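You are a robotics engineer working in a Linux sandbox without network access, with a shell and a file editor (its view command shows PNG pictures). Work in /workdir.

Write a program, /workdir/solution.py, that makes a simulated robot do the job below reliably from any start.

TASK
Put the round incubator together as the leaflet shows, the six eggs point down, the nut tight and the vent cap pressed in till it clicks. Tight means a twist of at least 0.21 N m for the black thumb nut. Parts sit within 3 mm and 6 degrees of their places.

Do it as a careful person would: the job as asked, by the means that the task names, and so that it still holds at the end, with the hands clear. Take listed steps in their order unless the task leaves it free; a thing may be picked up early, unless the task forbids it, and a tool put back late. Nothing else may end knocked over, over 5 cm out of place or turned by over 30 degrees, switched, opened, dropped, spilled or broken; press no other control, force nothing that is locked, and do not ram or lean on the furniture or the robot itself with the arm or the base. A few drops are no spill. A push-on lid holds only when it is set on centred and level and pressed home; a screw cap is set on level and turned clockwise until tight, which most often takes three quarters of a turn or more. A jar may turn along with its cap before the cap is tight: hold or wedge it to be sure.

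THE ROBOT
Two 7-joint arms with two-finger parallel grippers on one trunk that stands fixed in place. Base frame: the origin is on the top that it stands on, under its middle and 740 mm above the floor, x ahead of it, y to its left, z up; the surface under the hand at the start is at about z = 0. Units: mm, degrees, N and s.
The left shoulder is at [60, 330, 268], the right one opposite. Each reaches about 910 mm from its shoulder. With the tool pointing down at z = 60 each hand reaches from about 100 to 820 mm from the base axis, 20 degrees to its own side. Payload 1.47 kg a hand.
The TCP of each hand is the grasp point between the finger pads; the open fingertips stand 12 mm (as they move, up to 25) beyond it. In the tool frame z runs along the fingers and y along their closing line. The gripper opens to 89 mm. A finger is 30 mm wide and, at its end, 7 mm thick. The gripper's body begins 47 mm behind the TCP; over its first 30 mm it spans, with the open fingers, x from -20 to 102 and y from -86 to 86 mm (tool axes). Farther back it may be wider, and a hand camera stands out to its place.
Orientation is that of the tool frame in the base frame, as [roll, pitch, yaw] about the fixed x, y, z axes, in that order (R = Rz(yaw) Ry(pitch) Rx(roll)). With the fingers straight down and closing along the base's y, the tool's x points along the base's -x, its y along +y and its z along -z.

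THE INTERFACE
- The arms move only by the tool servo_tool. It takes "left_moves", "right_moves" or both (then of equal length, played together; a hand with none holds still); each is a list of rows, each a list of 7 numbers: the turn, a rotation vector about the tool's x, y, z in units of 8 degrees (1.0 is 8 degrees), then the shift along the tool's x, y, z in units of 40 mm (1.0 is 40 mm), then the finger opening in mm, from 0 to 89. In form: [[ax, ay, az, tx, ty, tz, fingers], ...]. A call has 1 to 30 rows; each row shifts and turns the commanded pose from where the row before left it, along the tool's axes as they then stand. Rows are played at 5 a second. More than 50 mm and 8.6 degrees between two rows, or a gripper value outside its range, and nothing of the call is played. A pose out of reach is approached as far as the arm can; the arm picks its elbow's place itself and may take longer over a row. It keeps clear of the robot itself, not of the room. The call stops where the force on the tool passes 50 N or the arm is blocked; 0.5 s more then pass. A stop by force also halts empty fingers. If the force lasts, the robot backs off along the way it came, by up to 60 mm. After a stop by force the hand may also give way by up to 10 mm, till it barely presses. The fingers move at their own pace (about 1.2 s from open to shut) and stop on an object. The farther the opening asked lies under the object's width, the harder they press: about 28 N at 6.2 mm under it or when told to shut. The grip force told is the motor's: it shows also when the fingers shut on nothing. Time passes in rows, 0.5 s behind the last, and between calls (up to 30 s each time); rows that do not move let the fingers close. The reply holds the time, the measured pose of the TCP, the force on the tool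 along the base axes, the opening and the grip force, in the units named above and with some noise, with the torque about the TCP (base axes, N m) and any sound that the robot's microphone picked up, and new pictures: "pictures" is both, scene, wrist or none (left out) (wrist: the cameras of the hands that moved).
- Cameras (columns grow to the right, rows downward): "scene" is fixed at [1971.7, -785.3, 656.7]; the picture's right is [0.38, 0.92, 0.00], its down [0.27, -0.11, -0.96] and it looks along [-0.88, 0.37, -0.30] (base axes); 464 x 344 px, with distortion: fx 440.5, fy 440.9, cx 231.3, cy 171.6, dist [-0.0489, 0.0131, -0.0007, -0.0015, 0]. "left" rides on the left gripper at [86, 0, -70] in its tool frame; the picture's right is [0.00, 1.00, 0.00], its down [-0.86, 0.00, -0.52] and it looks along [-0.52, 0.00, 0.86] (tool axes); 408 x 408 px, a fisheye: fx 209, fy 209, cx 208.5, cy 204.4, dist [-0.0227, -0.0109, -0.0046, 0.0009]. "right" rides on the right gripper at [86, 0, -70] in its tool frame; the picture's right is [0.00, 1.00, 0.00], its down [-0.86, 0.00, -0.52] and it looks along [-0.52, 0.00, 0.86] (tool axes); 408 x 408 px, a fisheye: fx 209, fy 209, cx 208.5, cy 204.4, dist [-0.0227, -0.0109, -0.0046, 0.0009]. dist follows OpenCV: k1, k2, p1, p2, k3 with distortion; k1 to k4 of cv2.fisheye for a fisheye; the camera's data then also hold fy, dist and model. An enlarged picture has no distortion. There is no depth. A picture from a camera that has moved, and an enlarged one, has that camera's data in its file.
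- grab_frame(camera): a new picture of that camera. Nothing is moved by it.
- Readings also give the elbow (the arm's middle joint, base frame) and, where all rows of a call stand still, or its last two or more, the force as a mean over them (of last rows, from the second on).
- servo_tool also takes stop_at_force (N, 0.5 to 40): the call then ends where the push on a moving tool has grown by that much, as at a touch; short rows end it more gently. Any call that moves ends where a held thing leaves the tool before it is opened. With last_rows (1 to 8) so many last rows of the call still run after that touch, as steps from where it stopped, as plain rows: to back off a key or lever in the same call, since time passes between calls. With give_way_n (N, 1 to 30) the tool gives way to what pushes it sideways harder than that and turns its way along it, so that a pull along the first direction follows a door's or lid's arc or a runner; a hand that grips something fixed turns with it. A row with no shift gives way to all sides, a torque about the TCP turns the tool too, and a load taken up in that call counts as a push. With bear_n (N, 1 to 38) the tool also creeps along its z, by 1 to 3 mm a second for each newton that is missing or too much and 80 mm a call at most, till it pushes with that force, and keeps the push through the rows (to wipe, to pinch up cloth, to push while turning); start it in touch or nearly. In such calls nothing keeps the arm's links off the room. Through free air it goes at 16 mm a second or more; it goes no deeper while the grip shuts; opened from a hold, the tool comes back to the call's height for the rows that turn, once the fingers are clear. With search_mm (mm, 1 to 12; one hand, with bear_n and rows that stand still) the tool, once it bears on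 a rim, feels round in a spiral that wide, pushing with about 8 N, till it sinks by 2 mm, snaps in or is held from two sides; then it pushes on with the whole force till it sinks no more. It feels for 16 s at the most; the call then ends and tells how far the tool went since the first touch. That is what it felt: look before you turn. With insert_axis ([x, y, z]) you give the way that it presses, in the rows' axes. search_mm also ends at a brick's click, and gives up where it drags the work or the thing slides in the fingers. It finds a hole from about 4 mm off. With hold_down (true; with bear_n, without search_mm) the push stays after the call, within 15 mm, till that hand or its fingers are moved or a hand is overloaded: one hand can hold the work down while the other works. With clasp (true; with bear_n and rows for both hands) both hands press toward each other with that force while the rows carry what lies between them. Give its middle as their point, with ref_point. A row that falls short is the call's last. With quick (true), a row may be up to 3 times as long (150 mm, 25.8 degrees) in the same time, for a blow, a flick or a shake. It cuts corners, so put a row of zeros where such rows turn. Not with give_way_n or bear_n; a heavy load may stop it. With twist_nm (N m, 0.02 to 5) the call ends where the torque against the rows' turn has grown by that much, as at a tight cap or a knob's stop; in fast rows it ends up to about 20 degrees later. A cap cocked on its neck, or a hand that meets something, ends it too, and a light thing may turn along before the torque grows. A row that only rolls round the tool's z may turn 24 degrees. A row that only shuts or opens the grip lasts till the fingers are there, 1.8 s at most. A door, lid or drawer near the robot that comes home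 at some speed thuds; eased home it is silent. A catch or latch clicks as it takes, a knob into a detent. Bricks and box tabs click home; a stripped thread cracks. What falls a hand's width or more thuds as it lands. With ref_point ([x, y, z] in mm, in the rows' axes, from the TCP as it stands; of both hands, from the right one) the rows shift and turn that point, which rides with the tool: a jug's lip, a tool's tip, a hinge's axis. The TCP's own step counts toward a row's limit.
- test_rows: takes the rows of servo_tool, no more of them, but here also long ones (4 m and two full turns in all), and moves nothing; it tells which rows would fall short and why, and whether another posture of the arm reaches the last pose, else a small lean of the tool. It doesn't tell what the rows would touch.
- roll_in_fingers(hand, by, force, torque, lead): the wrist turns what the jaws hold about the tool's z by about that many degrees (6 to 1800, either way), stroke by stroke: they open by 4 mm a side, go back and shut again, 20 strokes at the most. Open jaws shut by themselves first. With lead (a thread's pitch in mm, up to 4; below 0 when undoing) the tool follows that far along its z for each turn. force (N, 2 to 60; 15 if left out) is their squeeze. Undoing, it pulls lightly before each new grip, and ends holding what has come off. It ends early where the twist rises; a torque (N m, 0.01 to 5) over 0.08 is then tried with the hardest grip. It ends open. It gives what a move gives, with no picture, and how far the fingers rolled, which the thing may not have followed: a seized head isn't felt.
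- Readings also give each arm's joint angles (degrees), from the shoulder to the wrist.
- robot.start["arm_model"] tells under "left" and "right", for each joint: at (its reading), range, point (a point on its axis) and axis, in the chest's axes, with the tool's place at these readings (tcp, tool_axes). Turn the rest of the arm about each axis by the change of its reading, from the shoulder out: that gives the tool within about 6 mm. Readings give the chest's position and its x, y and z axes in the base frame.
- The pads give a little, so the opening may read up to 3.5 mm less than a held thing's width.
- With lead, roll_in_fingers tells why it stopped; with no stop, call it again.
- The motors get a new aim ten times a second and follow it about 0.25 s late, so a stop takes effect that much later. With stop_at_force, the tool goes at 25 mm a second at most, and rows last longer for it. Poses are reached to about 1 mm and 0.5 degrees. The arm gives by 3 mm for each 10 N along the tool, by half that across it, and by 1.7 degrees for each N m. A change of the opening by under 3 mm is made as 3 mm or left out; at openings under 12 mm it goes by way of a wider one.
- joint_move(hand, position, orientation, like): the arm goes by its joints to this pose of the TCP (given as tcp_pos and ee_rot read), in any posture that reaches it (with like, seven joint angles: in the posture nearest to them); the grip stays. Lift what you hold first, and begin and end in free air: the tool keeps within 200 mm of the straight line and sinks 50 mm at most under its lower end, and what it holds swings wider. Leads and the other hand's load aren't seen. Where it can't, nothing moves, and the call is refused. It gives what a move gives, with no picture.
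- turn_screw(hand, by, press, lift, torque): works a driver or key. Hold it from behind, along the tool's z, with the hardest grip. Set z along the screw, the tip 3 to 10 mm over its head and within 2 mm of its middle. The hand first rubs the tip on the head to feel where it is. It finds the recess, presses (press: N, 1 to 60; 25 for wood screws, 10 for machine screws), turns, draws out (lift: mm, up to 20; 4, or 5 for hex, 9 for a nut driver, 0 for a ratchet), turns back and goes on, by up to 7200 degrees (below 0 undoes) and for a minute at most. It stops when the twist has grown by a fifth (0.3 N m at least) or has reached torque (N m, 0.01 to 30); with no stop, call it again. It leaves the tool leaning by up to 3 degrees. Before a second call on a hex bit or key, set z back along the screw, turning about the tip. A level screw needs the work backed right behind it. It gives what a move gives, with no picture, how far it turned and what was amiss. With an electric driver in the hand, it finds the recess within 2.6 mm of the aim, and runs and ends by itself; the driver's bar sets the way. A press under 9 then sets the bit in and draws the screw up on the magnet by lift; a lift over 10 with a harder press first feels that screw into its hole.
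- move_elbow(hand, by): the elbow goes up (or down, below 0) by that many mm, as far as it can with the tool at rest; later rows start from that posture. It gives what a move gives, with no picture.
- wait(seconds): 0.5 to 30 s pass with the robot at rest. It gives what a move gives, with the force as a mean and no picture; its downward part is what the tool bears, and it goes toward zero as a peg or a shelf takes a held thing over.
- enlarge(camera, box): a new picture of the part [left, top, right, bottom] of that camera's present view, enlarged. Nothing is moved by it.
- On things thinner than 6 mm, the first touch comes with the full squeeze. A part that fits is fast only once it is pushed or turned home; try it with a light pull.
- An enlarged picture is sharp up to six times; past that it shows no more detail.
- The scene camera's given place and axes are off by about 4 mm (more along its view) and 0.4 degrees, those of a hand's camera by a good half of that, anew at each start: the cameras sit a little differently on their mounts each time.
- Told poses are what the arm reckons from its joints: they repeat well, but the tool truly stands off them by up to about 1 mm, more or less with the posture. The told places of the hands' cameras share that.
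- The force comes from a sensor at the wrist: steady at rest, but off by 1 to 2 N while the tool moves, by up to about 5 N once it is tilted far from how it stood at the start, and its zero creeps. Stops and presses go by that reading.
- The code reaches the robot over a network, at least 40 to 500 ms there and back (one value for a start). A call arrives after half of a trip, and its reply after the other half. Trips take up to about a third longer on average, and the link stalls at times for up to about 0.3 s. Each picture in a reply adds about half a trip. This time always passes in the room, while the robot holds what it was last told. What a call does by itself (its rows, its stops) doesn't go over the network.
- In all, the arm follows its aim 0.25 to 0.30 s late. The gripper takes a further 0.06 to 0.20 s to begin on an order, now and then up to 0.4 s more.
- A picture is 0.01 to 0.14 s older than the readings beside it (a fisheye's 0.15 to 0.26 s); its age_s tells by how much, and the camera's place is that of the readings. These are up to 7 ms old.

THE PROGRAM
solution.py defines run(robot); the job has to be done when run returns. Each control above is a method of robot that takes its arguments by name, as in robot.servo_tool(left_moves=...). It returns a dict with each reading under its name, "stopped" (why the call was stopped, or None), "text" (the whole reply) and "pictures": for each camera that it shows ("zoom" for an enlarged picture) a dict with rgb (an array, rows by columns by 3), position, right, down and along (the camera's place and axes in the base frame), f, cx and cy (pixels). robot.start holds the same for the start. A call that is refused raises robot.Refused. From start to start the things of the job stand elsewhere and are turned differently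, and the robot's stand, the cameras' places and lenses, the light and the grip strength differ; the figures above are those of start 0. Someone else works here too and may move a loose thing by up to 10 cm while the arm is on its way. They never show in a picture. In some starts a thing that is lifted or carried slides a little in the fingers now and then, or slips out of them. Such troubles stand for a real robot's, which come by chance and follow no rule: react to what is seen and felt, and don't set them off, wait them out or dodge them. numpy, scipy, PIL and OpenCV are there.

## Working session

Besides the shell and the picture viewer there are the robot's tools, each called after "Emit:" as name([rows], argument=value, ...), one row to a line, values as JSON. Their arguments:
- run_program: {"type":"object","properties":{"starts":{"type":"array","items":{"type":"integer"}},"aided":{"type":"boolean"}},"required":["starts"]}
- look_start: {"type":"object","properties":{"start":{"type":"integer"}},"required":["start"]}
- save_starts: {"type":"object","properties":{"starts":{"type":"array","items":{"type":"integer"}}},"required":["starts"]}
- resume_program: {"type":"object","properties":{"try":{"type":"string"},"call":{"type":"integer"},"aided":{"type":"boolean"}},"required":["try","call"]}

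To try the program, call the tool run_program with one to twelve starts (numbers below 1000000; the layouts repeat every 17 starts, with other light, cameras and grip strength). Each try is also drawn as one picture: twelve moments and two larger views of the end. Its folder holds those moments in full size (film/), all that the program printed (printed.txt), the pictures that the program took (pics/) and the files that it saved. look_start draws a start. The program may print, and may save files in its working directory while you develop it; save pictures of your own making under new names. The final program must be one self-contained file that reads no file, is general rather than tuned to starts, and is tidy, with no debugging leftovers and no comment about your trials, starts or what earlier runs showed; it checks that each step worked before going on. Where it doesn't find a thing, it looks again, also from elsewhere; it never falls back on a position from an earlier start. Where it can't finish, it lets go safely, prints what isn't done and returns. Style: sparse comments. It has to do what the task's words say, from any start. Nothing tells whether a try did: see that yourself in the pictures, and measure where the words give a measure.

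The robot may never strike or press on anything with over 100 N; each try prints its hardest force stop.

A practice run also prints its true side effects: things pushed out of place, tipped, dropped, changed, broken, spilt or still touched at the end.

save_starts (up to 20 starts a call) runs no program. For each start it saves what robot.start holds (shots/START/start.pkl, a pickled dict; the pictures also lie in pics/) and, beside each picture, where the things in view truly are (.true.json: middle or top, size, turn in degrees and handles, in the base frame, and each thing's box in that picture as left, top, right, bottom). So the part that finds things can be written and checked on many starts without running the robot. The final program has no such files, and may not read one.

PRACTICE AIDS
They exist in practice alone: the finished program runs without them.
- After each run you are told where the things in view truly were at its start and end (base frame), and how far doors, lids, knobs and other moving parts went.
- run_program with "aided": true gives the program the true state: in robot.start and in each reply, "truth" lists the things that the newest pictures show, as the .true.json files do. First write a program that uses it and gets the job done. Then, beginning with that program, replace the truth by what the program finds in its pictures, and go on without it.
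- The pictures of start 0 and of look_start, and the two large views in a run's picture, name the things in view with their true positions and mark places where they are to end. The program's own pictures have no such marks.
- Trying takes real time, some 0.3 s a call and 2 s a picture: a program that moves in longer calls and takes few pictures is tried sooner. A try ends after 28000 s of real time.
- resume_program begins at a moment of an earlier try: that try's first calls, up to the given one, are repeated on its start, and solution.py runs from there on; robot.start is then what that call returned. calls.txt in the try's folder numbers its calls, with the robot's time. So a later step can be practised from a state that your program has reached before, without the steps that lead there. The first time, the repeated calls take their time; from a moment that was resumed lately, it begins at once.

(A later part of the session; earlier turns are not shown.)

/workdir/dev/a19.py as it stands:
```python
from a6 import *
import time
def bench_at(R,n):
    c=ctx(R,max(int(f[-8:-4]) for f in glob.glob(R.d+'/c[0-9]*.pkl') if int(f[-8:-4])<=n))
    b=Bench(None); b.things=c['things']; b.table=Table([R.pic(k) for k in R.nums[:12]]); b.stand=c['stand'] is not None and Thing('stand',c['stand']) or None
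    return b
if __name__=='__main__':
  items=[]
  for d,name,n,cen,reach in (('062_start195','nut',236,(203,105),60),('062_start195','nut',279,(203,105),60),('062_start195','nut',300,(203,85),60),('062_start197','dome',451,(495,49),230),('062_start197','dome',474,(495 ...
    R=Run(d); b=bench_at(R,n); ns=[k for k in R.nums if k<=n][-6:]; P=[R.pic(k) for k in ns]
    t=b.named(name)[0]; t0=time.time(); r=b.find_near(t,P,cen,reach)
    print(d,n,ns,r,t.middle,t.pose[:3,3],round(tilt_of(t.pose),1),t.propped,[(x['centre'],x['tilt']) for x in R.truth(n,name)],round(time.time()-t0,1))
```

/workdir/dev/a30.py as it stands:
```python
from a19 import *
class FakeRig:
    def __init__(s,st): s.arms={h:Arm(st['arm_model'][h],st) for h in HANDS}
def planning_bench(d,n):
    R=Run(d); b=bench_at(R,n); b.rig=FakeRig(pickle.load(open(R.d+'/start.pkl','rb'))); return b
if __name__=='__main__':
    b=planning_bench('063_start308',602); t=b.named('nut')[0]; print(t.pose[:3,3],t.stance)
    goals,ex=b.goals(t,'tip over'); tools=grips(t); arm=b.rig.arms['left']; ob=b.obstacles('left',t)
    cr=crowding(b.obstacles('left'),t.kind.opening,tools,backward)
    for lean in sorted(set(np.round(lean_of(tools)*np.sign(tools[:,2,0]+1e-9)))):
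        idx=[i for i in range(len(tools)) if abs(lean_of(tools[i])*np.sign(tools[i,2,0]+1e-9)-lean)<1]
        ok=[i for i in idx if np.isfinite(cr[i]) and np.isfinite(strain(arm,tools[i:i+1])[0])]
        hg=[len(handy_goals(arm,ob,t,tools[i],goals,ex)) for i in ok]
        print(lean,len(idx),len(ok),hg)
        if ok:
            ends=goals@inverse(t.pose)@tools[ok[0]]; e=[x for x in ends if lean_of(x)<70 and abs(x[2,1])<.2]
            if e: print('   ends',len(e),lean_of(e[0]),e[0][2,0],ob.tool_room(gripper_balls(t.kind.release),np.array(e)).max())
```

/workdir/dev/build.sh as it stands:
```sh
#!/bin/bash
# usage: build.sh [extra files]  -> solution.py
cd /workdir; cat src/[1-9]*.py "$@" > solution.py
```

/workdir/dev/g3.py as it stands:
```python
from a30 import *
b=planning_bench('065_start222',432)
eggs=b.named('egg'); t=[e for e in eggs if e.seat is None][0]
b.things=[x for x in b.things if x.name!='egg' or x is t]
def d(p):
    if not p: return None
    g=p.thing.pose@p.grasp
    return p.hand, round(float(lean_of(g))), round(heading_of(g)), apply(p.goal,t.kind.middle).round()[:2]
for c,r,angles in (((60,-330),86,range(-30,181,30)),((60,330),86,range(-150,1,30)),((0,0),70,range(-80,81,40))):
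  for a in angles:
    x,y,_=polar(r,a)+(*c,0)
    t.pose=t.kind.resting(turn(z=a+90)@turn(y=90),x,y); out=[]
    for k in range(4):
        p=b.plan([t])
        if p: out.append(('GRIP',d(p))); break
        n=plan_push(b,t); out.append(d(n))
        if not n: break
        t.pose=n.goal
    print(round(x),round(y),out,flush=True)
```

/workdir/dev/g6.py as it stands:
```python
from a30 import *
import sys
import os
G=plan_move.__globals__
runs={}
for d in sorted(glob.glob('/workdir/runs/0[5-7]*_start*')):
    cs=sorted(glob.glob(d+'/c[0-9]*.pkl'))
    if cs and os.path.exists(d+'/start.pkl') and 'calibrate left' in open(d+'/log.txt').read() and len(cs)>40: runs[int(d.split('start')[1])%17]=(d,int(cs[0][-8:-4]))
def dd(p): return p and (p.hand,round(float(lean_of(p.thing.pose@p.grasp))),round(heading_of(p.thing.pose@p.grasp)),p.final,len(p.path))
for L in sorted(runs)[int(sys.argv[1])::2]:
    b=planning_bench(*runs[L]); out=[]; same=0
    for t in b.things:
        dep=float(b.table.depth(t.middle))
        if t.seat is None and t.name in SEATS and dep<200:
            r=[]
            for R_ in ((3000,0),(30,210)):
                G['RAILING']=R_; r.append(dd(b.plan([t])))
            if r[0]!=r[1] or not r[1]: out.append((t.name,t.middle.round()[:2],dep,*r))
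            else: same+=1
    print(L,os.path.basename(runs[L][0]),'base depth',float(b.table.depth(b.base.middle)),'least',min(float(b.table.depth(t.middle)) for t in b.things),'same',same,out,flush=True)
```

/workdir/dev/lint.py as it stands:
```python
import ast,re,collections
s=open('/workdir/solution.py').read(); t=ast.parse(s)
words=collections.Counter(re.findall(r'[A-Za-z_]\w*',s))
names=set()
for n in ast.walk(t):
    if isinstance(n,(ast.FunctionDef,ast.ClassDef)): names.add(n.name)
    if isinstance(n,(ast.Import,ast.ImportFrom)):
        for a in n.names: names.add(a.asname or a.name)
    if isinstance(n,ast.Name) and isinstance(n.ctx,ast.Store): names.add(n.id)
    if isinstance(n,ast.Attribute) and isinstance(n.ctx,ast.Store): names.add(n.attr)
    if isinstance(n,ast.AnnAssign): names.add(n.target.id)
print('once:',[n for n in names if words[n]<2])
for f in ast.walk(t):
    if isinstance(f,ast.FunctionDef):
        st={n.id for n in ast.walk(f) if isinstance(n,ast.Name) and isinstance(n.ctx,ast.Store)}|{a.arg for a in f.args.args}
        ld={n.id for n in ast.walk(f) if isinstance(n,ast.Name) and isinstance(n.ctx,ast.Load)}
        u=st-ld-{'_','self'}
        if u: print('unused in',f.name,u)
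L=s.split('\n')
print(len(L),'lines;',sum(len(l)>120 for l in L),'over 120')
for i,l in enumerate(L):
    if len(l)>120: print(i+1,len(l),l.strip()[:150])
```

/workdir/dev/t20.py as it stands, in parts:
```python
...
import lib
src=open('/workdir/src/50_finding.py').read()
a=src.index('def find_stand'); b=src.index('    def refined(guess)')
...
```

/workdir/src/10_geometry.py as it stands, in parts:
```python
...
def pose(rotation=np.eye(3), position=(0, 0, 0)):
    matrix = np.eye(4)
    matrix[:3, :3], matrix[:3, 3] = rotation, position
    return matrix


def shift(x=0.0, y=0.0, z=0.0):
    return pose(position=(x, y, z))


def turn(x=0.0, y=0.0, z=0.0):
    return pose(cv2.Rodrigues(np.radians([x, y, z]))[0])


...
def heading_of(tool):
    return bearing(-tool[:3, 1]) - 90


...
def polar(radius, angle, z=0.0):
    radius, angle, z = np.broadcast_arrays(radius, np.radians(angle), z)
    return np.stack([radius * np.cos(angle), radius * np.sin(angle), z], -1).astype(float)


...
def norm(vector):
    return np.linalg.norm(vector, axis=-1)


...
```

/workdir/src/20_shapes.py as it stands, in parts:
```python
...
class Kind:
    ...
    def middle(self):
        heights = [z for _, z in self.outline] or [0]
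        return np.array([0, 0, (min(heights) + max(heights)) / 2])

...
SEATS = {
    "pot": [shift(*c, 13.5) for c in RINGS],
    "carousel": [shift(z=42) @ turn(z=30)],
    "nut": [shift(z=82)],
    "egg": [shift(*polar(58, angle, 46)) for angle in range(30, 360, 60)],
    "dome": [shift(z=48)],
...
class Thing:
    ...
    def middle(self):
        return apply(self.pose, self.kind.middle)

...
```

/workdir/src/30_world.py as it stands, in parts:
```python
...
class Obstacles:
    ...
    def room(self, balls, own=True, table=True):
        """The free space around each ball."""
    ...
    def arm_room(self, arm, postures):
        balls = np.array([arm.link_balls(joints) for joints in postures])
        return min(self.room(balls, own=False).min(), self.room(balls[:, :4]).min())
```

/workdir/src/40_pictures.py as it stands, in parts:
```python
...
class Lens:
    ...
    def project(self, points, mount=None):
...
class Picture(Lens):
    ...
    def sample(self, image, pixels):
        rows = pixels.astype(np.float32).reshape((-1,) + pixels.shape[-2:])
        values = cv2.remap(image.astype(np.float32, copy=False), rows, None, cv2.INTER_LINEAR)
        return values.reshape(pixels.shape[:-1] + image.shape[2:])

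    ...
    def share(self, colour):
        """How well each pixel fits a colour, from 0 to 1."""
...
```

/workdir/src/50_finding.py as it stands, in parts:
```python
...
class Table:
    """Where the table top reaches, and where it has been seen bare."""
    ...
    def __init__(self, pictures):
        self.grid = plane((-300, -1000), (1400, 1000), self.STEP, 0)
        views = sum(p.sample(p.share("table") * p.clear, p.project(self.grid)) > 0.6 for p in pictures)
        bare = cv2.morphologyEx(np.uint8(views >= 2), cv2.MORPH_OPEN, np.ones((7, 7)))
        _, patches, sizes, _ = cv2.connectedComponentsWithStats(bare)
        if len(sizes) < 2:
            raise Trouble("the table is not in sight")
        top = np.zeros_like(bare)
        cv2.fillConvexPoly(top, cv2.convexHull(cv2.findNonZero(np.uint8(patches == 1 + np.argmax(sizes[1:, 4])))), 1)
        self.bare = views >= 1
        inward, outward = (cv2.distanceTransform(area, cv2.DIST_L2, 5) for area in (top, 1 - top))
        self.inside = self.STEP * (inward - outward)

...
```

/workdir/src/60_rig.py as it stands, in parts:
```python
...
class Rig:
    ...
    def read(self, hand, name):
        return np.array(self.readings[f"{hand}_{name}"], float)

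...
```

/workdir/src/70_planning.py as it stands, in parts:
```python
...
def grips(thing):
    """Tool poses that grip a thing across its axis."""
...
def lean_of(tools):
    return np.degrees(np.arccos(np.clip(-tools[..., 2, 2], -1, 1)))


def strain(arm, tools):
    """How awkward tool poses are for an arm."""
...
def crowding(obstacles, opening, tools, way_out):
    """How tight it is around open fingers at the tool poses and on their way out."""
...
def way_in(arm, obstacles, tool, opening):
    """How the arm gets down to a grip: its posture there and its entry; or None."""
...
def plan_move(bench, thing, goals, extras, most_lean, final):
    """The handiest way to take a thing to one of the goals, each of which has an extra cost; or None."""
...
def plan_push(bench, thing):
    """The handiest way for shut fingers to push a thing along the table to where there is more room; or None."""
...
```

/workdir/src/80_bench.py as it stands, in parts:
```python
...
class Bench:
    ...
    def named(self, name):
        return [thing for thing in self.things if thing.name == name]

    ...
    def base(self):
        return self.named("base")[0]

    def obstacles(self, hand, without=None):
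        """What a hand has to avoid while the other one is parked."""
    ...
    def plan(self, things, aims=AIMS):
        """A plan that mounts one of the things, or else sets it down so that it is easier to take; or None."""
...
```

View /tmp/r.png

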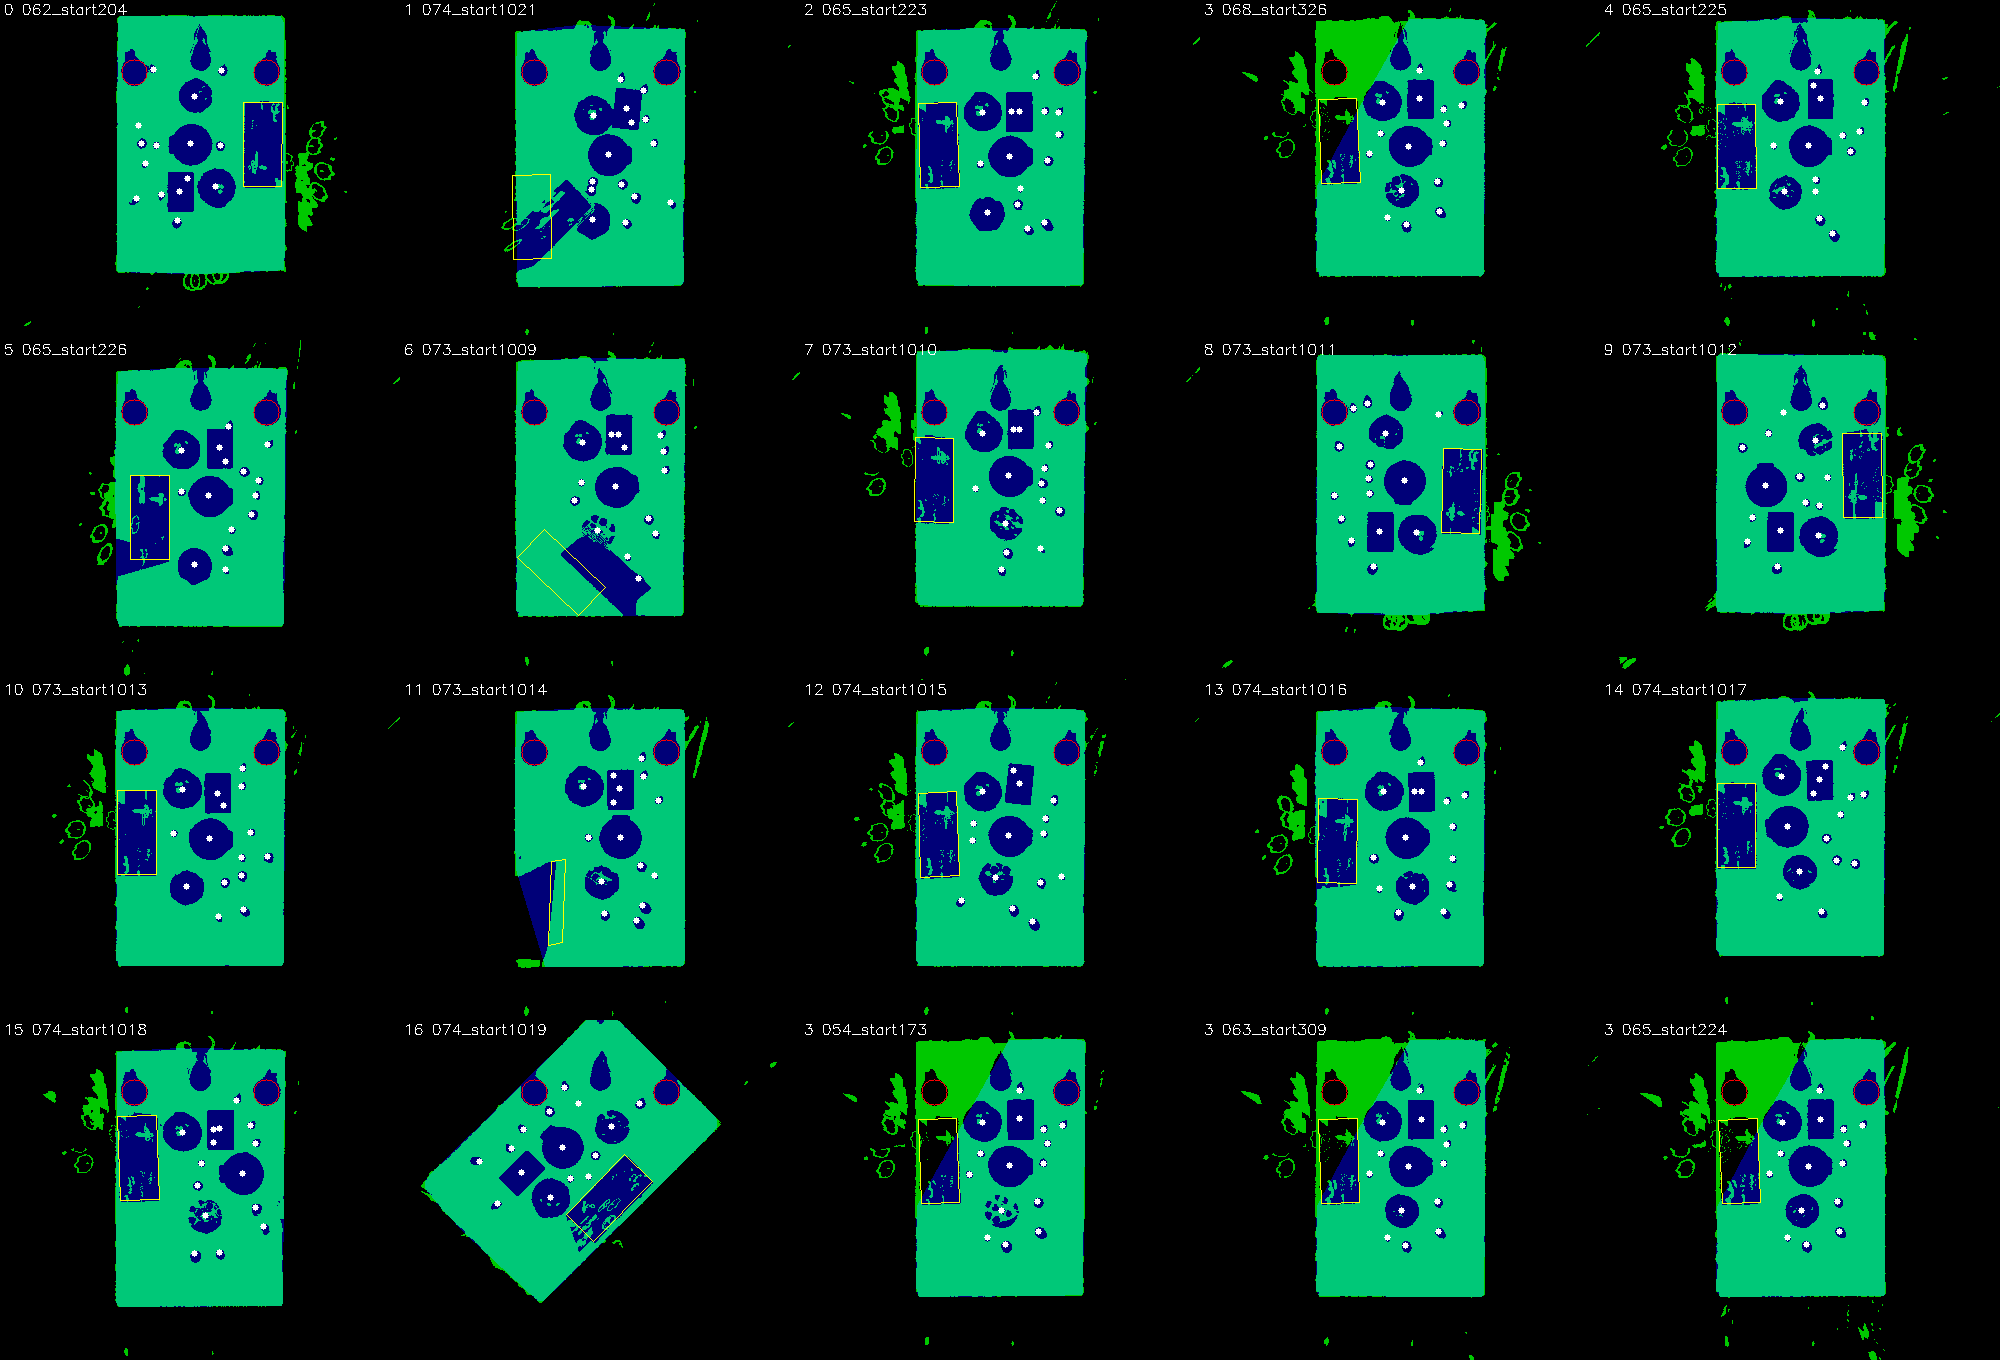

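```bash
cd /workdir; python - <<'EOF'
p='src/50_finding.py'; s=open(p).read()
old='''        top = np.zeros_like(bare)
        cv2.fillConvexPoly(top, cv2.convexHull(cv2.findNonZero(np.uint8(patches == 1 + np.argmax(sizes[1:, 4])))), 1)
'''
new='''        top, large = np.zeros_like(bare), np.r_[False, sizes[1:, 4] > sizes[1:, 4].max() / 15]
        cv2.fillConvexPoly(top, cv2.convexHull(cv2.findNonZero(np.uint8(large[patches]))), 1)
'''
assert old in s; open(p,'w').write(s.replace(old,new))
p='src/30_world.py'; s=open(p).read()
old='''        return min(self.room(balls, own=False).min(), self.room(balls[:, :4]).min())
'''
new='''        wrist, forearm, upper_arm = np.split(balls, (4, 9), axis=1)
        return min(self.room(wrist).min(), self.room(forearm, own=False).min(),
                   self.room(upper_arm, own=False, table=False).min())
'''
assert old in s; open(p,'w').write(s.replace(old,new))
EOF
cd dev; cat > g8.py <<'EOF'
from a30 import *
import os,sys
ds=[d for d in sorted(glob.glob('/workdir/runs/0[5-7]*_start*')) if os.path.exists(d+'/start.pkl') and len(glob.glob(d+'/c[0-9]*.pkl'))>40 and len(glob.glob(d+'/p00[0-4]*.pkl'))>=12]
out=[]
for d in ds[::-1][int(sys.argv[1])::2][:45]:
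    R=Run(d); P=[R.pic(k) for k in R.nums[:12]]; T=Table(P)
    views = sum(p.sample(p.share("table") * p.clear, p.project(T.grid)) > 0.6 for p in P)
    s=np.sort(cv2.connectedComponentsWithStats(cv2.morphologyEx(np.uint8(views >= 2), cv2.MORPH_OPEN, np.ones((7, 7))))[2][1:,4])[::-1]
    print(f"{int(d.split('start')[1])%17}:{(T.inside>0).sum()}:{round(s[1]/s[0],3) if len(s)>1 else 0}",end=' ',flush=True)
EOF
export OMP_NUM_THREADS=1 OPENBLAS_NUM_THREADS=1; (timeout 50 python g8.py 0 > /tmp/g80 2>&1 & timeout 50 python g8.py 1 > /tmp/g81 2>&1; wait); cat /tmp/g80 /tmp/g81; echo; sed -i 's/dep<200/dep<260/' g6.py; (timeout 100 python g6.py 0 > /tmp/g60 2>&1 & timeout 100 python g6.py 1 > /tmp/g61 2>&1; wait); cat /tmp/g60 /tmp/g61; timeout 60 python g3.py
```

```text
1:43565:0 15:43169:0.005 13:43521:0.007 11:42214:0 9:43505:0.011 7:43080:0.004 7:43052:0.005 15:43239:0.004 15:43193:0.004 9:43348:0.009 10:43451:0.003 6:43332:0 4:43360:0.004 2:43265:0.002 4:43493:0.003 2:43321:0.003 0:42973:0.003 14:43571:0.003 12:43271:0.006 9:43286:0.011 1:21930:0.062 3:43184:0.19 1:43638:0 16:43423:0.01 14:43357:0.003 12:43302:0.009 10:43335:0.008 8:43545:0.005 6:43201:0 3:43309:0.191 14:43641:0.008 13:43413:0.007 7:42981:0.004 8:43413:0.004 5:43592:0.004 3:43261:0.186 1:43403:0 3:43217:0.186 11:41749:0 16:43775:0.01 10:43350:0.006 11:41897:0 7:42975:0.005 4:43310:0.003 2:43534:0.004 0:43443:0.01 
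0 062_start204 base depth 375.0 least 100.0 same 7 []
2 065_start223 base depth 380.0 least 130.0 same 6 []
4 065_start225 base depth 380.0 least 105.0 same 5 []
6 073_start1009 base depth 345.0 least 100.0 same 6 []
8 073_start1011 base depth 405.0 least 100.0 same 8 []
1 074_start1021 base depth 385.0 least 65.0 same 5 []
3 068_start326 base depth 380.0 least 115.0 same 7 []
5 065_start226 base depth 383.93798828125 least 90.0 same 5 []
7 073_start1010 base depth 380.0 least 126.968994140625 same 8 []
9 073_start1012 base depth 255.0 least 135.0 same 5 []
134 -373 [('right', 42, 15, array([ 153., -305.])), ('GRIP', ('right', 44, 60, array([ 320., -280.])))]
146 -330 [('right', 42, 0, array([ 164., -262.])), ('GRIP', ('right', 39, 90, array([ 320., -280.])))]
134 -287 [('right', 42, 75, array([ 202., -305.])), ('GRIP', ('right', 30, -60, array([ 320., -280.])))]
103 -256 [('right', 42, 90, array([ 173., -256.])), ('GRIP', ('right', 30, -30, array([ 320., -280.])))]
60 -244 [('right', 42, 90, array([ 128., -226.])), ('GRIP', ('right', 39, 0, array([ 320., -280.])))]
17 -256 [('right', 42, -240, array([  78., -221.])), ('GRIP', ('right', 44, 30, array([ 320., -280.])))]
-14 -287 [('right', 42, -255, array([  35., -238.])), ('GRIP', ('right', 44, 60, array([ 320., -280.])))]
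-26 -330 [None]
-14 287 [('left', 42, -105, array([ 35., 238.])), ('GRIP', ('left', 44, -60, array([380., 320.])))]
17 256 [('left', 42, -120, array([ 78., 221.])), ('GRIP', ('left', 55, -210, array([380., 320.])))]
60 244 [('left', 42, -90, array([128., 226.])), ('GRIP', ('left', 42, 0, array([440., 320.])))]
103 256 [('left', 42, 0, array([ 85., 188.])), ('GRIP', ('left', 55, -150, array([320., 320.])))]
134 287 [('left', 42, 0, array([116., 219.])), ('GRIP', ('left', 39, -120, array([320., 320.])))]
146 330 [('left', 42, 0, array([164., 262.])), ('GRIP', ('left', 39, 90, array([320., 320.])))]
12 -69 [None]
54 -45 [('right', 35, -195, array([  36., -113.])), ('GRIP', ('right', 12, 50, array([ 320., -280.])))]
```

```bash
cd /workdir/dev; cat > g9.py <<'EOF'
from a30 import *
import os
ds=[d for d in sorted(glob.glob('/workdir/runs/0[5-7]*_start*')) if os.path.exists(d+'/start.pkl') and len(glob.glob(d+'/c[0-9]*.pkl'))>40 and len(glob.glob(d+'/p00[0-4]*.pkl'))>=12]
d=ds[::-1][0::2][20]; print(d); print(open(d+'/log.txt').read()[:900]); print(open(d+'/printed.txt').read()[-300:])
R=Run(d); P=[R.pic(k) for k in R.nums[:12]]; T=Table(P); print(R.nums[:14],(T.inside>0).sum())
im=np.dstack([(T.inside>0)*120,T.bare*200,T.bare*0]).astype(np.uint8)
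cv2.imwrite('/tmp/r.png',np.hstack([cv2.resize(im,(480,408))]+[R.raw(n)['rgb'][...,::-1] for n in (R.nums[1],R.nums[7],R.nums[9])]))
EOF
timeout 40 python g9.py; cd ..; dev/build.sh; python dev/lint.py; diff final_candidate_081.py solution.py
```

```text
/workdir/runs/057_start171
   0.0 #0 !! no plan []
   0.0 #0 !! no plan []
   0.0 #0 !! no plan []
   0.0 #0 PLAN egg right [644.3 -41.9   0. ] tilt 0.0 yaw 0.0 lean 0 heading 30 -> [530.6  40.1  46. ] tilt 0.0 yaw -0.8 final
 776.4 #3   examine 1 egg 0.82 [633.2 -68.   17. ] tilt 81.3 yaw -35.9 moved [-11.12 -26.12  16.96]
 790.1 #15   examine 4 egg 0.78 [633.2 -68.4  17.2] tilt 81.8 yaw -35.5 moved [ 0.04 -0.42  0.23]
 790.1 #15   book egg False
 790.1 #15   take False 88.8 0.0
 790.1 #15 PLAN egg left [311.5 157.7   0. ] tilt 0.0 yaw 0.0 lean 0 heading -30 -> [444.2  91.5  46. ] tilt 0.0 yaw -0.8 final
 805.5 #21   examine 1 egg 0.76 [310.6 163.9   4.6] tilt 12.8 yaw -1.0 moved [-0.91  6.23  4.59]
 818.5 #33   examine 4 egg 0.88 [309.7 164.5   6. ] tilt 14.6 yaw -0.1 moved [-0.89  0.61  1.38]
 818.5 #33   book egg False
 818.5 #33   take False 88.4 0.0
 818.5 #33 PLAN egg left [309.7 164.5   6. ] tilt 14.6 yaw 
the fingers did not get around the egg
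the egg is not where it was expected
the egg is not where it was expected
[]

[3, 6, 7, 10, 11, 14, 15, 21, 24, 25, 28, 29, 32, 33] 21930
once: []
2391 lines; 0 over 120
370a371,373
> RAILING = (30, 210)     # a railing may stand this far beyond any edge of the table, and this high
> 
> 
417c420
<     def __init__(self, things, stand, fixed, own):
---
>     def __init__(self, things, stand, top, fixed, own):
420c423
<         self.stand, self.own = stand, own
---
>         self.stand, self.top, self.own = stand, top, own
431a435,436
>         if table and self.top:
>             room = np.minimum(room, np.maximum(self.top.depth(points) + RAILING[0], points[..., 2] - RAILING[1]))
446c451,453
<         return min(self.room(balls, own=False).min(), self.room(balls[:, :4]).min())
---
>         wrist, forearm, upper_arm = np.split(balls, (4, 9), axis=1)
>         return min(self.room(wrist).min(), self.room(forearm, own=False).min(),
>                    self.room(upper_arm, own=False, table=False).min())
793,794c800,801
<         top = np.zeros_like(bare)
<         cv2.fillConvexPoly(top, cv2.convexHull(cv2.findNonZero(np.uint8(patches == 1 + np.argmax(sizes[1:, 4])))), 1)
---
>         top, large = np.zeros_like(bare), np.r_[False, sizes[1:, 4] > sizes[1:, 4].max() / 15]
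>         cv2.fillConvexPoly(top, cv2.convexHull(cv2.findNonZero(np.uint8(large[patches]))), 1)
1400,1417c1407,1427
<     radius, balls, choices = thing.kind.radius, gripper_balls(0), []
<     stances = np.array([shift(z=7) @ pointing_down(heading, lean) @ shift(z=-fingertip(0) - abs(lean) / 4)
<                         for heading, lean in product(range(0, 360, 90), (0, 20, -20))])
<     for (hand, arm), angle in product(bench.rig.arms.items(), range(0, 360, 15)):
<         track = thing.middle + polar((15, 40, PUSH), angle)
<         room = bench.obstacles(hand, thing).room(np.c_[track, np.full(3, radius)], table=False)
<         if room.min() > -1 and bench.table.depth(track[-1]) > 120:
<             starts = shift(*thing.middle[:2]) @ turn(z=angle) @ shift(-radius - 24) @ stances
<             costs = (strain(arm, starts) + lean_of(starts) / 3 + crowding(bench.obstacles(hand), 0, starts, backward)
<                      - min(room[-1], 50))
<             choices += [(cost, hand, start, angle) for cost, start in zip(costs, starts) if np.isfinite(cost)]
<     for _, hand, start, angle in sorted(choices, key=lambda choice: choice[0])[:40]:
<         arm, obstacles = bench.rig.arms[hand], bench.obstacles(hand, thing)
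<         path = spaced([start, shift(*polar(PUSH + 12, angle)) @ start], 15)
<         approach = obstacles.tool_room(balls, path).min() > 1 and way_in(arm, obstacles, start, 0)
<         if approach and passable(arm, obstacles, approach[0], path) is not None:
<             goal = shift(*polar(PUSH, angle)) @ thing.pose
<             return Plan(thing, hand, inverse(thing.pose) @ start, approach[1], path, goal, False)
---
>     radius, balls = thing.kind.radius, gripper_balls(0)
>     upright, slanting = product(range(0, 360, 90), (0, 20, -20)), product(range(0, 360, 15), (35, 50, -30, -42))
>     for ways in (upright, slanting):
>         stances = np.array([shift(z=7) @ pointing_down(heading, lean) @ shift(z=-fingertip(0) - abs(lean) / 4)
>                             for heading, lean in ways])
>         choices = []
>         for (hand, arm), angle in product(bench.rig.arms.items(), range(0, 360, 15)):
>             track = np.c_[thing.middle + polar((15, 40, PUSH), angle), np.full(3, radius)]
>             room = np.max([bench.obstacles(either, thing).room(track, table=False) for either in HANDS], 0)
>             if room.min() > -1 and bench.table.depth(track[-1, :3]) > 120:
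>                 starts = shift(*thing.middle[:2]) @ turn(z=angle) @ shift(-radius - 24) @ stances
>                 costs = strain(arm, starts) + lean_of(starts) / 3 + crowding(bench.obstacles(hand), 0, starts, backward)
>                 costs += aversion(thing, hand, starts) - min(room[-1], 50) - min(track[-1, 0], 200) / 2
>                 choices += [(cost, hand, start, angle) for cost, start in zip(costs, starts) if np.isfinite(cost)]
>         for _, hand, start, angle in sorted(choices, key=lambda choice: choice[0])[:40]:
>             arm, obstacles = bench.rig.arms[hand], bench.obstacles(hand, thing)
>             path = spaced([start, shift(*polar(PUSH + 12, angle)) @ start], 15)
>             approach = obstacles.tool_room(balls, path).min() > 1 and way_in(arm, obstacles, start, 0)
>             if approach and passable(arm, obstacles, approach[0], path) is not None:
>                 goal = shift(*polar(PUSH, angle)) @ thing.pose
>                 return Plan(thing, hand, inverse(thing.pose) @ start, approach[1], path, goal, False)
1515c1525
<         return Obstacles(things, self.stand and self.stand.pose, fixed, self.rig.arms[hand].column)
---
>         return Obstacles(things, self.stand and self.stand.pose, self.table, fixed, self.rig.arms[hand].column)
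2134a2145
>         thing.refused.append((hand, start))
2139c2150
<             thing.pose = plan.goal
---
>             thing.pose, thing.refused = plan.goal, []
```

View /tmp/r.png

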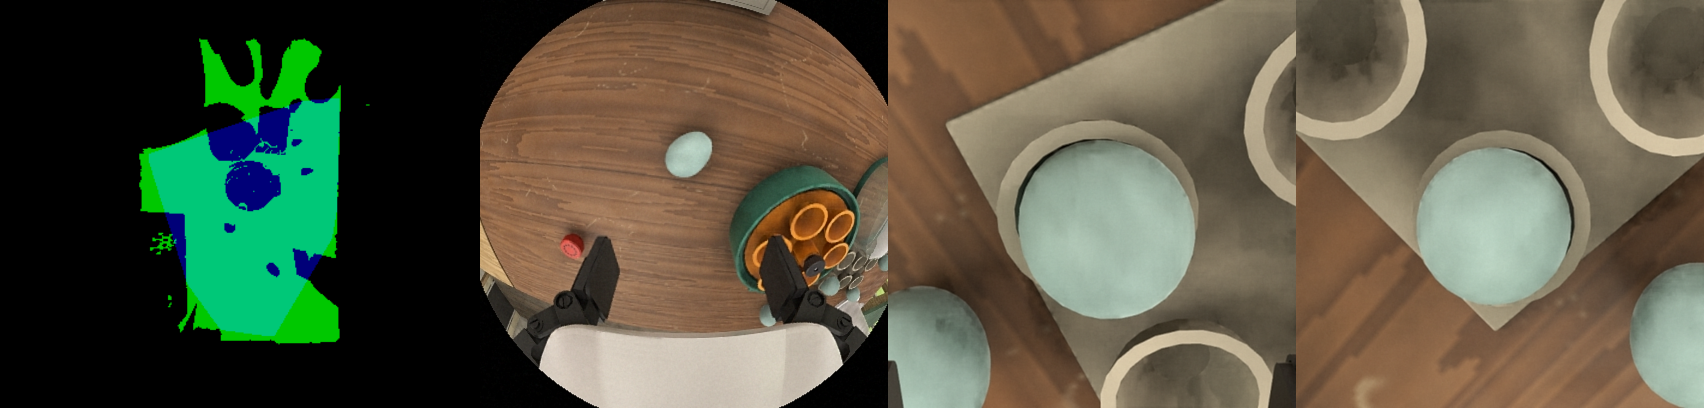

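```bash
cd /workdir; cp solution.py final_candidate_086.py; rm -rf src_bak14; cp -r src src_bak14
```

```text
(no output)
```

Emit:
run_program(starts=[1039,1040,1042,1043,1044,1053])

```text
start 1039: the program ran to its end; ended at 886 s after 423 calls; force stops 0; side effects: none; picture: runs/086_start1039/film.png
truly, at the start (base frame, mm): round incubator base middle [480.0, 53.0, 46.0], turned -180.0 degrees; water pot middle [502.0, 239.0, 13.0], turned 1.0 degrees; water pot middle [718.0, 87.0, 13.0], turned -44.0 degrees; water pot middle [815.0, 228.0, 13.0], turned 125.0 degrees; egg carousel middle [765.0, -65.0, 17.0], turned 95.0 degrees; hatching egg middle [372.0, 294.0, 27.0], turned 133.0 degrees; hatching egg middle [258.0, 60.0, 31.0], turned -180.0 degrees; hatching egg middle [256.0, 223.0, 27.0], turned 22.0 degrees; hatching egg middle [520.0, -99.0, 27.0], turned -21.0 degrees; hatching egg middle [84.0, 177.0, 27.0], turned 172.0 degrees; hatching egg middle [259.0, 290.0, 27.0], turned -88.0 degrees; clear dome middle [260.0, -90.0, 48.0], turned -180.0 degrees; black thumb nut middle [644.0, 101.0, 9.0], turned -101.0 degrees; vent cap middle [843.0, 138.0, 13.0], turned -120.0 degrees; leaflet middle [426.0, -307.0, 133.0], turned -178.0 degrees; hatching egg holder middle [257.0, 93.0, 13.0], turned -180.0 degrees
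truly, at the end (base frame, mm): round incubator base middle [479.0, 53.0, 46.0], turned 180.0 degrees; egg carousel middle [479.0, 45.0, 59.0], turned 120.0 degrees; hatching egg middle [508.0, 95.0, 73.0], turned 149.0 degrees; hatching egg middle [422.0, 45.0, 73.0], turned -180.0 degrees; hatching egg middle [450.0, -5.0, 73.0], turned 7.0 degrees; hatching egg middle [508.0, -6.0, 73.0], turned -22.0 degrees; hatching egg middle [538.0, 44.0, 73.0], turned 179.0 degrees; hatching egg middle [451.0, 96.0, 73.0], turned -29.0 degrees; clear dome middle [480.0, 45.0, 96.0], turned -180.0 degrees; black thumb nut middle [479.0, 45.0, 85.0], turned -127.0 degrees; vent cap middle [480.0, 45.0, 146.0], turned -135.0 degrees; leaflet middle [426.0, -307.0, 133.0], turned -178.0 degrees
The incubator is put together.

start 1040: the program ran to its end; ended at 902 s after 417 calls; force stops 0; side effects: none; picture: runs/086_start1040/film.png
truly, at the start (base frame, mm): round incubator base middle [430.0, 53.0, 46.0], turned -180.0 degrees; water pot middle [610.0, 189.0, 13.0], turned 73.0 degrees; water pot middle [825.0, 29.0, 13.0], turned -91.0 degrees; water pot middle [756.0, 196.0, 13.0], turned -143.0 degrees; egg carousel middle [649.0, 7.0, 17.0], turned -177.0 degrees; hatching egg middle [318.0, 234.0, 27.0], turned 72.0 degrees; hatching egg middle [415.0, 214.0, 27.0], turned 38.0 degrees; hatching egg middle [226.0, 311.0, 27.0], turned -21.0 degrees; hatching egg middle [367.0, -99.0, 27.0], turned -168.0 degrees; hatching egg middle [247.0, 216.0, 27.0], turned 28.0 degrees; hatching egg middle [50.0, 98.0, 27.0], turned -168.0 degrees; clear dome middle [210.0, -90.0, 48.0], turned -180.0 degrees; black thumb nut middle [786.0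, -63.0, 9.0], turned 159.0 degrees; vent cap middle [469.0, -155.0, 13.0], turned 9.0 degrees; leaflet middle [404.0, -305.0, 133.0], turned -178.0 degrees; hatching egg holder middle [195.0, 100.0, 13.0], turned 180.0 degrees
truly, at the end (base frame, mm): round incubator base middle [430.0, 53.0, 46.0], turned 180.0 degrees; egg carousel middle [430.0, 45.0, 59.0], turned 180.0 degrees; hatching egg middle [460.0, 94.0, 73.0], turned 101.0 degrees; hatching egg middle [401.0, 95.0, 73.0], turned 23.0 degrees; hatching egg middle [372.0, 44.0, 73.0], turned -126.0 degrees; hatching egg middle [401.0, -5.0, 73.0], turned -153.0 degrees; hatching egg middle [488.0, 44.0, 73.0], turned 28.0 degrees; hatching egg middle [460.0, -6.0, 73.0], turned -168.0 degrees; clear dome middle [431.0, 46.0, 96.0], turned 164.0 degrees; black thumb nut middle [430.0, 45.0, 85.0], turned 168.0 degrees; vent cap middle [431.0, 46.0, 146.0], turned 24.0 degrees; leaflet middle [404.0, -305.0, 133.0], turned -178.0 degrees
The incubator is put together.

start 1042: the program ran to its end; ended at 903 s after 460 calls; force stops 0; side effects: ri hatch5 broken; picture: runs/086_start1042/film.png
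truly, at the start (base frame, mm): round incubator base middle [480.0, 53.0, 46.0], turned -180.0 degrees; water pot middle [357.0, 218.0, 13.0], turned -73.0 degrees; water pot middle [572.0, 261.0, 13.0], turned -156.0 degrees; water pot middle [746.0, 133.0, 13.0], turned 8.0 degrees; egg carousel middle [823.0, -28.0, 17.0], turned -67.0 degrees; hatching egg middle [459.0, -96.0, 27.0], turned 11.0 degrees; hatching egg middle [475.0, 277.0, 27.0], turned -92.0 degrees; hatching egg middle [224.0, 337.0, 27.0], turned 115.0 degrees; hatching egg middle [306.0, 129.0, 31.0], turned -179.0 degrees; hatching egg middle [131.0, 141.0, 27.0], turned 84.0 degrees; hatching egg middle [403.0, 292.0, 27.0], turned 27.0 degrees; clear dome middle [250.0, -96.0, 48.0], turned 172.0 degrees; black thumb nut middle [848.0, 124.0, 9.0], turned 61.0 degrees; vent cap middle [647.0, 156.0, 13.0], turned 19.0 degrees; leaflet middle [590.0, -253.0, 133.0], turned 180.0 degrees; hatching egg holder middle [240.0, 95.0, 13.0], turned -179.0 degrees
truly, at the end (base frame, mm): round incubator base middle [480.0, 53.0, 46.0], turned 180.0 degrees; egg carousel middle [480.0, 45.0, 59.0], turned -60.0 degrees; hatching egg middle [452.0, -6.0, 73.0], turned 12.0 degrees; hatching egg middle [508.0, 95.0, 73.0], turned -77.0 degrees; hatching egg middle [421.0, 44.0, 73.0], turned 5.0 degrees; hatching egg middle [451.0, 95.0, 73.0], turned -178.0 degrees; hatching egg middle [509.0, -6.0, 73.0], turned 112.0 degrees; hatching egg middle [-1189.0, 10811.0, -60748.0], turned 6.0 degrees; clear dome middle [479.0, 45.0, 96.0], turned 173.0 degrees; black thumb nut middle [480.0, 45.0, 85.0], turned 33.0 degrees; vent cap middle [479.0, 45.0, 146.0], turned 5.0 degrees; leaflet middle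 [590.0, -253.0, 133.0], turned 180.0 degrees
the egg is not where it was expected
an egg has broken
Not done: replace the broken egg

start 1043: the program ran to its end; ended at 1057 s after 567 calls; force stops 0; side effects: none; picture: runs/086_start1043/film.png
truly, at the start (base frame, mm): round incubator base middle [435.0, 85.0, 46.0], turned -172.0 degrees; water pot middle [595.0, 241.0, 13.0], turned 170.0 degrees; water pot middle [502.0, -127.0, 13.0], turned 63.0 degrees; water pot middle [898.0, 190.0, 13.0], turned -161.0 degrees; egg carousel middle [654.0, -11.0, 17.0], turned 179.0 degrees; hatching egg middle [412.0, -94.0, 27.0], turned 115.0 degrees; hatching egg middle [171.0, 58.0, 31.0], turned 179.0 degrees; hatching egg middle [350.0, 323.0, 27.0], turned -56.0 degrees; hatching egg middle [238.0, 123.0, 31.0], turned 179.0 degrees; hatching egg middle [177.0, 303.0, 27.0], turned -39.0 degrees; hatching egg middle [256.0, 319.0, 27.0], turned -48.0 degrees; clear dome middle [210.0, -90.0, 48.0], turned -180.0 degrees; black thumb nut middle [781.0, 136.0, 9.0], turned -108.0 degrees; vent cap middle [669.0, 275.0, 13.0], turned 100.0 degrees; hatching egg holder middle [172.0, 91.0, 13.0], turned 179.0 degrees
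truly, at the end (base frame, mm): round incubator base middle [434.0, 84.0, 46.0], turned -173.0 degrees; egg carousel middle [435.0, 76.0, 59.0], turned -172.0 degrees; hatching egg middle [413.0, 23.0, 73.0], turned 123.0 degrees; hatching egg middle [492.0, 83.0, 73.0], turned -143.0 degrees; hatching egg middle [457.0, 129.0, 73.0], turned -34.0 degrees; hatching egg middle [378.0, 68.0, 73.0], turned -172.0 degrees; hatching egg middle [471.0, 31.0, 73.0], turned 13.0 degrees; hatching egg middle [400.0, 122.0, 73.0], turned 5.0 degrees; clear dome middle [435.0, 78.0, 96.0], turned 173.0 degrees; black thumb nut middle [435.0, 76.0, 85.0], turned -148.0 degrees; vent cap middle [435.0, 78.0, 146.0], turned 78.0 degrees
The incubator is put together.

start 1044: the program ran to its end; ended at 1221 s after 560 calls; force stops 0; side effects: none; picture: runs/086_start1044/film.png
truly, at the start (base frame, mm): round incubator base middle [380.0, 53.0, 46.0], turned 180.0 degrees; water pot middle [760.0, 37.0, 13.0], turned 32.0 degrees; water pot middle [414.0, 212.0, 13.0], turned -80.0 degrees; water pot middle [553.0, 299.0, 13.0], turned -170.0 degrees; egg carousel middle [614.0, 30.0, 17.0], turned 175.0 degrees; hatching egg middle [339.0, 223.0, 27.0], turned -148.0 degrees; hatching egg middle [145.0, 67.0, 31.0], turned 180.0 degrees; hatching egg middle [442.0, -123.0, 27.0], turned 70.0 degrees; hatching egg middle [499.0, 212.0, 27.0], turned -81.0 degrees; hatching egg middle [226.0, 244.0, 27.0], turned -68.0 degrees; hatching egg middle [62.0, 184.0, 27.0], turned 136.0 degrees; clear dome middle [166.0, -86.0, 48.0], turned 178.0 degrees; black thumb nut middle [741.0, 205.0, 9.0], turned -134.0 degrees; vent cap middle [846.0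, 7.0, 13.0], turned -7.0 degrees; leaflet middle [400.0, -332.0, 133.0], turned 180.0 degrees
truly, at the end (base frame, mm): round incubator base middle [293.0, 48.0, 46.0], turned -154.0 degrees; egg carousel middle [296.0, 41.0, 59.0], turned -154.0 degrees; hatching egg middle [248.0, 74.0, 73.0], turned -139.0 degrees; hatching egg middle [244.0, 16.0, 73.0], turned -155.0 degrees; hatching egg middle [291.0, -16.0, 73.0], turned 111.0 degrees; hatching egg middle [348.0, 67.0, 73.0], turned -70.0 degrees; hatching egg middle [301.0, 99.0, 73.0], turned -29.0 degrees; hatching egg middle [344.0, 9.0, 73.0], turned -170.0 degrees; clear dome middle [295.0, 41.0, 96.0], turned -167.0 degrees; black thumb nut middle [296.0, 41.0, 85.0], turned -129.0 degrees; vent cap middle [295.0, 41.0, 146.0], turned -17.0 degrees; leaflet middle [400.0, -332.0, 133.0], turned 180.0 degrees
the pot is not where it was expected
the cap did not go in
no way onward with the cap was found
the base is not where it was expected
The incubator is put together.

start 1053: the program ran to its end; ended at 636 s after 408 calls; force stops 0; side effects: none; picture: runs/086_start1053/film.png
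truly, at the start (base frame, mm): round incubator base middle [330.0, -193.0, 46.0], turned -45.0 degrees; water pot middle [156.0, -253.0, 13.0], turned -33.0 degrees; water pot middle [376.0, -25.0, 13.0], turned -66.0 degrees; water pot middle [120.0, 198.0, 13.0], turned -36.0 degrees; egg carousel middle [233.0, 57.0, 17.0], turned -66.0 degrees; hatching egg middle [480.0, -59.0, 27.0], turned 146.0 degrees; hatching egg middle [618.0, -511.0, 27.0], turned -119.0 degrees; hatching egg middle [247.0, -384.0, 27.0], turned 120.0 degrees; hatching egg middle [403.0, -604.0, 27.0], turned -24.0 degrees; hatching egg middle [491.0, -149.0, 27.0], turned 43.0 degrees; hatching egg middle [341.0, -445.0, 27.0], turned 24.0 degrees; clear dome middle [587.0, -247.0, 48.0], turned -45.0 degrees; black thumb nut middle [114.0, -108.0, 9.0], turned 79.0 degrees; vent cap middle [35.0, -176.0, 13.0], turned -62.0 degrees; leaflet middle [589.0, 47.0, 133.0], turned -44.0 degrees; hatching egg holder middle [463.0, -392.0, 13.0], turned -45.0 degrees
truly, at the end (base frame, mm): round incubator base middle [295.0, -161.0, 46.0], turned -48.0 degrees; water pot middle [156.0, -253.0, 13.0], turned -33.0 degrees; water pot middle [290.0, -104.0, 27.0], turned -19.0 degrees; water pot middle [349.0, -171.0, 27.0], turned 21.0 degrees; egg carousel middle [233.0, 57.0, 17.0], turned -66.0 degrees; hatching egg middle [480.0, -59.0, 27.0], turned 146.0 degrees; hatching egg middle [618.0, -511.0, 27.0], turned -119.0 degrees; hatching egg middle [247.0, -384.0, 27.0], turned 120.0 degrees; hatching egg middle [403.0, -604.0, 27.0], turned -24.0 degrees; hatching egg middle [491.0, -149.0, 27.0], turned 43.0 degrees; hatching egg middle [341.0, -445.0, 27.0], turned 24.0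 degrees; clear dome middle [587.0, -247.0, 48.0], turned -45.0 degrees; black thumb nut middle [114.0, -108.0, 9.0], turned 79.0 degrees; vent cap middle [35.0, -176.0, 13.0], turned -62.0 degrees; hatching egg holder middle [463.0, -392.0, 13.0], turned -45.0 degrees
the base is not where it was expected
Not done: put the pots in; put the carousel on; put the nut on; tighten the nut; put the eggs in; put the dome on; put the cap in; press the cap home
```

```bash
cd /workdir; for r in runs/086_start*; do echo $r $(stat -c %y $r/pics/000_left.png | cut -c12-19) $(stat -c %y $r/film.png | cut -c12-19); done; for r in runs/083_start*; do echo $r $(stat -c %y $r/pics/000_left.png | cut -c12-19) $(stat -c %y $r/film.png | cut -c12-19); done; cat > dev/g10.py <<'EOF'
from a30 import *
G=plan_move.__globals__
d='074_start1019'; b=planning_bench(d,int(sorted(glob.glob('/workdir/runs/'+d+'/c[0-9]*.pkl'))[0][-8:-4]))
b.base.pose=shift(*(np.array([295,-161.])-polar(8,-138)[:2]))@turn(z=-138)
pots=sorted(b.named('pot'),key=lambda t:norm(t.middle[:2]-(156,-253))); t=pots[0]; print(t.middle,b.base.pose[:3,3])
for p,xy in zip(pots[1:],((290,-104),(349,-171))):
    p.seat=min(SEATS['pot'],key=lambda s:norm((b.base.pose@s)[:2,3]-xy)); p.pose=b.base.pose@p.seat
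tools=grips(t)
for R_ in ((3000,0),(30,210)):
    G['RAILING']=R_; t0=time.time(); p=b.plan([t]); print(R_,p and (p.hand,round(float(lean_of(t.pose@p.grasp))),round(heading_of(t.pose@p.grasp)),p.final),round(time.time()-t0,1))
    for h,arm in b.rig.arms.items():
        s=strain(arm,tools); c=crowding(b.obstacles(h),t.opening,tools,backward); ok=np.flatnonzero(np.isfinite(s+c))
        print('  ',h,len(ok),sum(way_in(arm,b.obstacles(h,t),tools[i],t.opening) is not None for i in ok[:12]),[round(float(lean_of(tools[i]))) for i in ok[:12]])
    p=plan_push(b,t); print('  push',p and (p.hand,p.goal[:2,3]))
EOF
cd dev; timeout 60 python g10.py; cd ..; awk '{printf "%s:%s:%s ", $1,$2,substr($4,1,5)}' runs/086_start1042/calls.txt | tr ' ' '\n' | grep -n -B22 -A3 wait | tr '\n' ' '
```

```text
runs/086_start1039 00:00:00 00:00:00
runs/086_start1040 00:00:00 00:00:00
runs/086_start1042 00:00:00 00:00:00
runs/086_start1043 00:00:00 00:00:00
runs/086_start1044 00:00:00 00:00:00
runs/086_start1053 00:00:00 00:00:00
runs/083_start1033 00:00:00 00:00:00
runs/083_start1034 00:00:00 00:00:00
runs/083_start1035 00:00:00 00:00:00
runs/083_start1036 00:00:00 00:00:00
runs/083_start1037 00:00:00 00:00:00
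runs/083_start1038 00:00:00 00:00:00
[ 156.48 -253.94   12.5 ] [ 300.95 -155.65    0.  ]
(3000, 0) None 0.2
   left 0 0 []
   right 1 0 [60]
  push ('left', array([ 205.98, -303.44]))
(30, 210) None 0.2
   left 0 0 []
   right 1 0 [60]
  push ('left', array([ 205.98, -303.44]))
206-206:514.4:servo 207-207:515.8:servo 208-208:517.2:servo 209-209:518.5:servo 210-210:519.9:servo 211-211:521.3:servo 212-212:522.6:servo 213-213:524.0:servo 214-214:525.4:servo 215-215:526.8:servo 216-216:528.1:servo 217-217:529.5:servo 218-218:531.0:servo 219-219:532.3:servo 220-220:533.7:servo 221-221:535.1:servo 222-222:536.5:servo 223-223:537.9:servo 224-224:539.2:servo 225-225:540.6:servo 226-226:542.6:servo 227-227:544.0:servo 228:228:546.7:wait 229-229:548.7:servo 230-230:550.5:servo 231-231:550.7:grab_ -- 279-279:622.7:enlar 280-280:624.1:servo 281-281:627.0:servo 282-282:627.3:enlar 283-283:629.4:servo 284-284:632.0:servo 285-285:632.3:enlar 286-286:635.0:servo 287-287:635.2:enlar 288-288:635.6:enlar 289-289:637.2:servo 290-290:639.1:servo 291-291:640.3:servo 292-292:642.6:servo 293-293:643.9:servo 294-294:645.3:servo 295-295:645.6:enlar 296-296:649.4:servo 297-297:651.1:joint 298-298:651.3:test_ 299-299:653.7:servo 300-300:654.0:enlar 301:301:657.5:wait 302-302:659.9:servo 303-303:661.4:servo 304-304:666.4:joint 
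```

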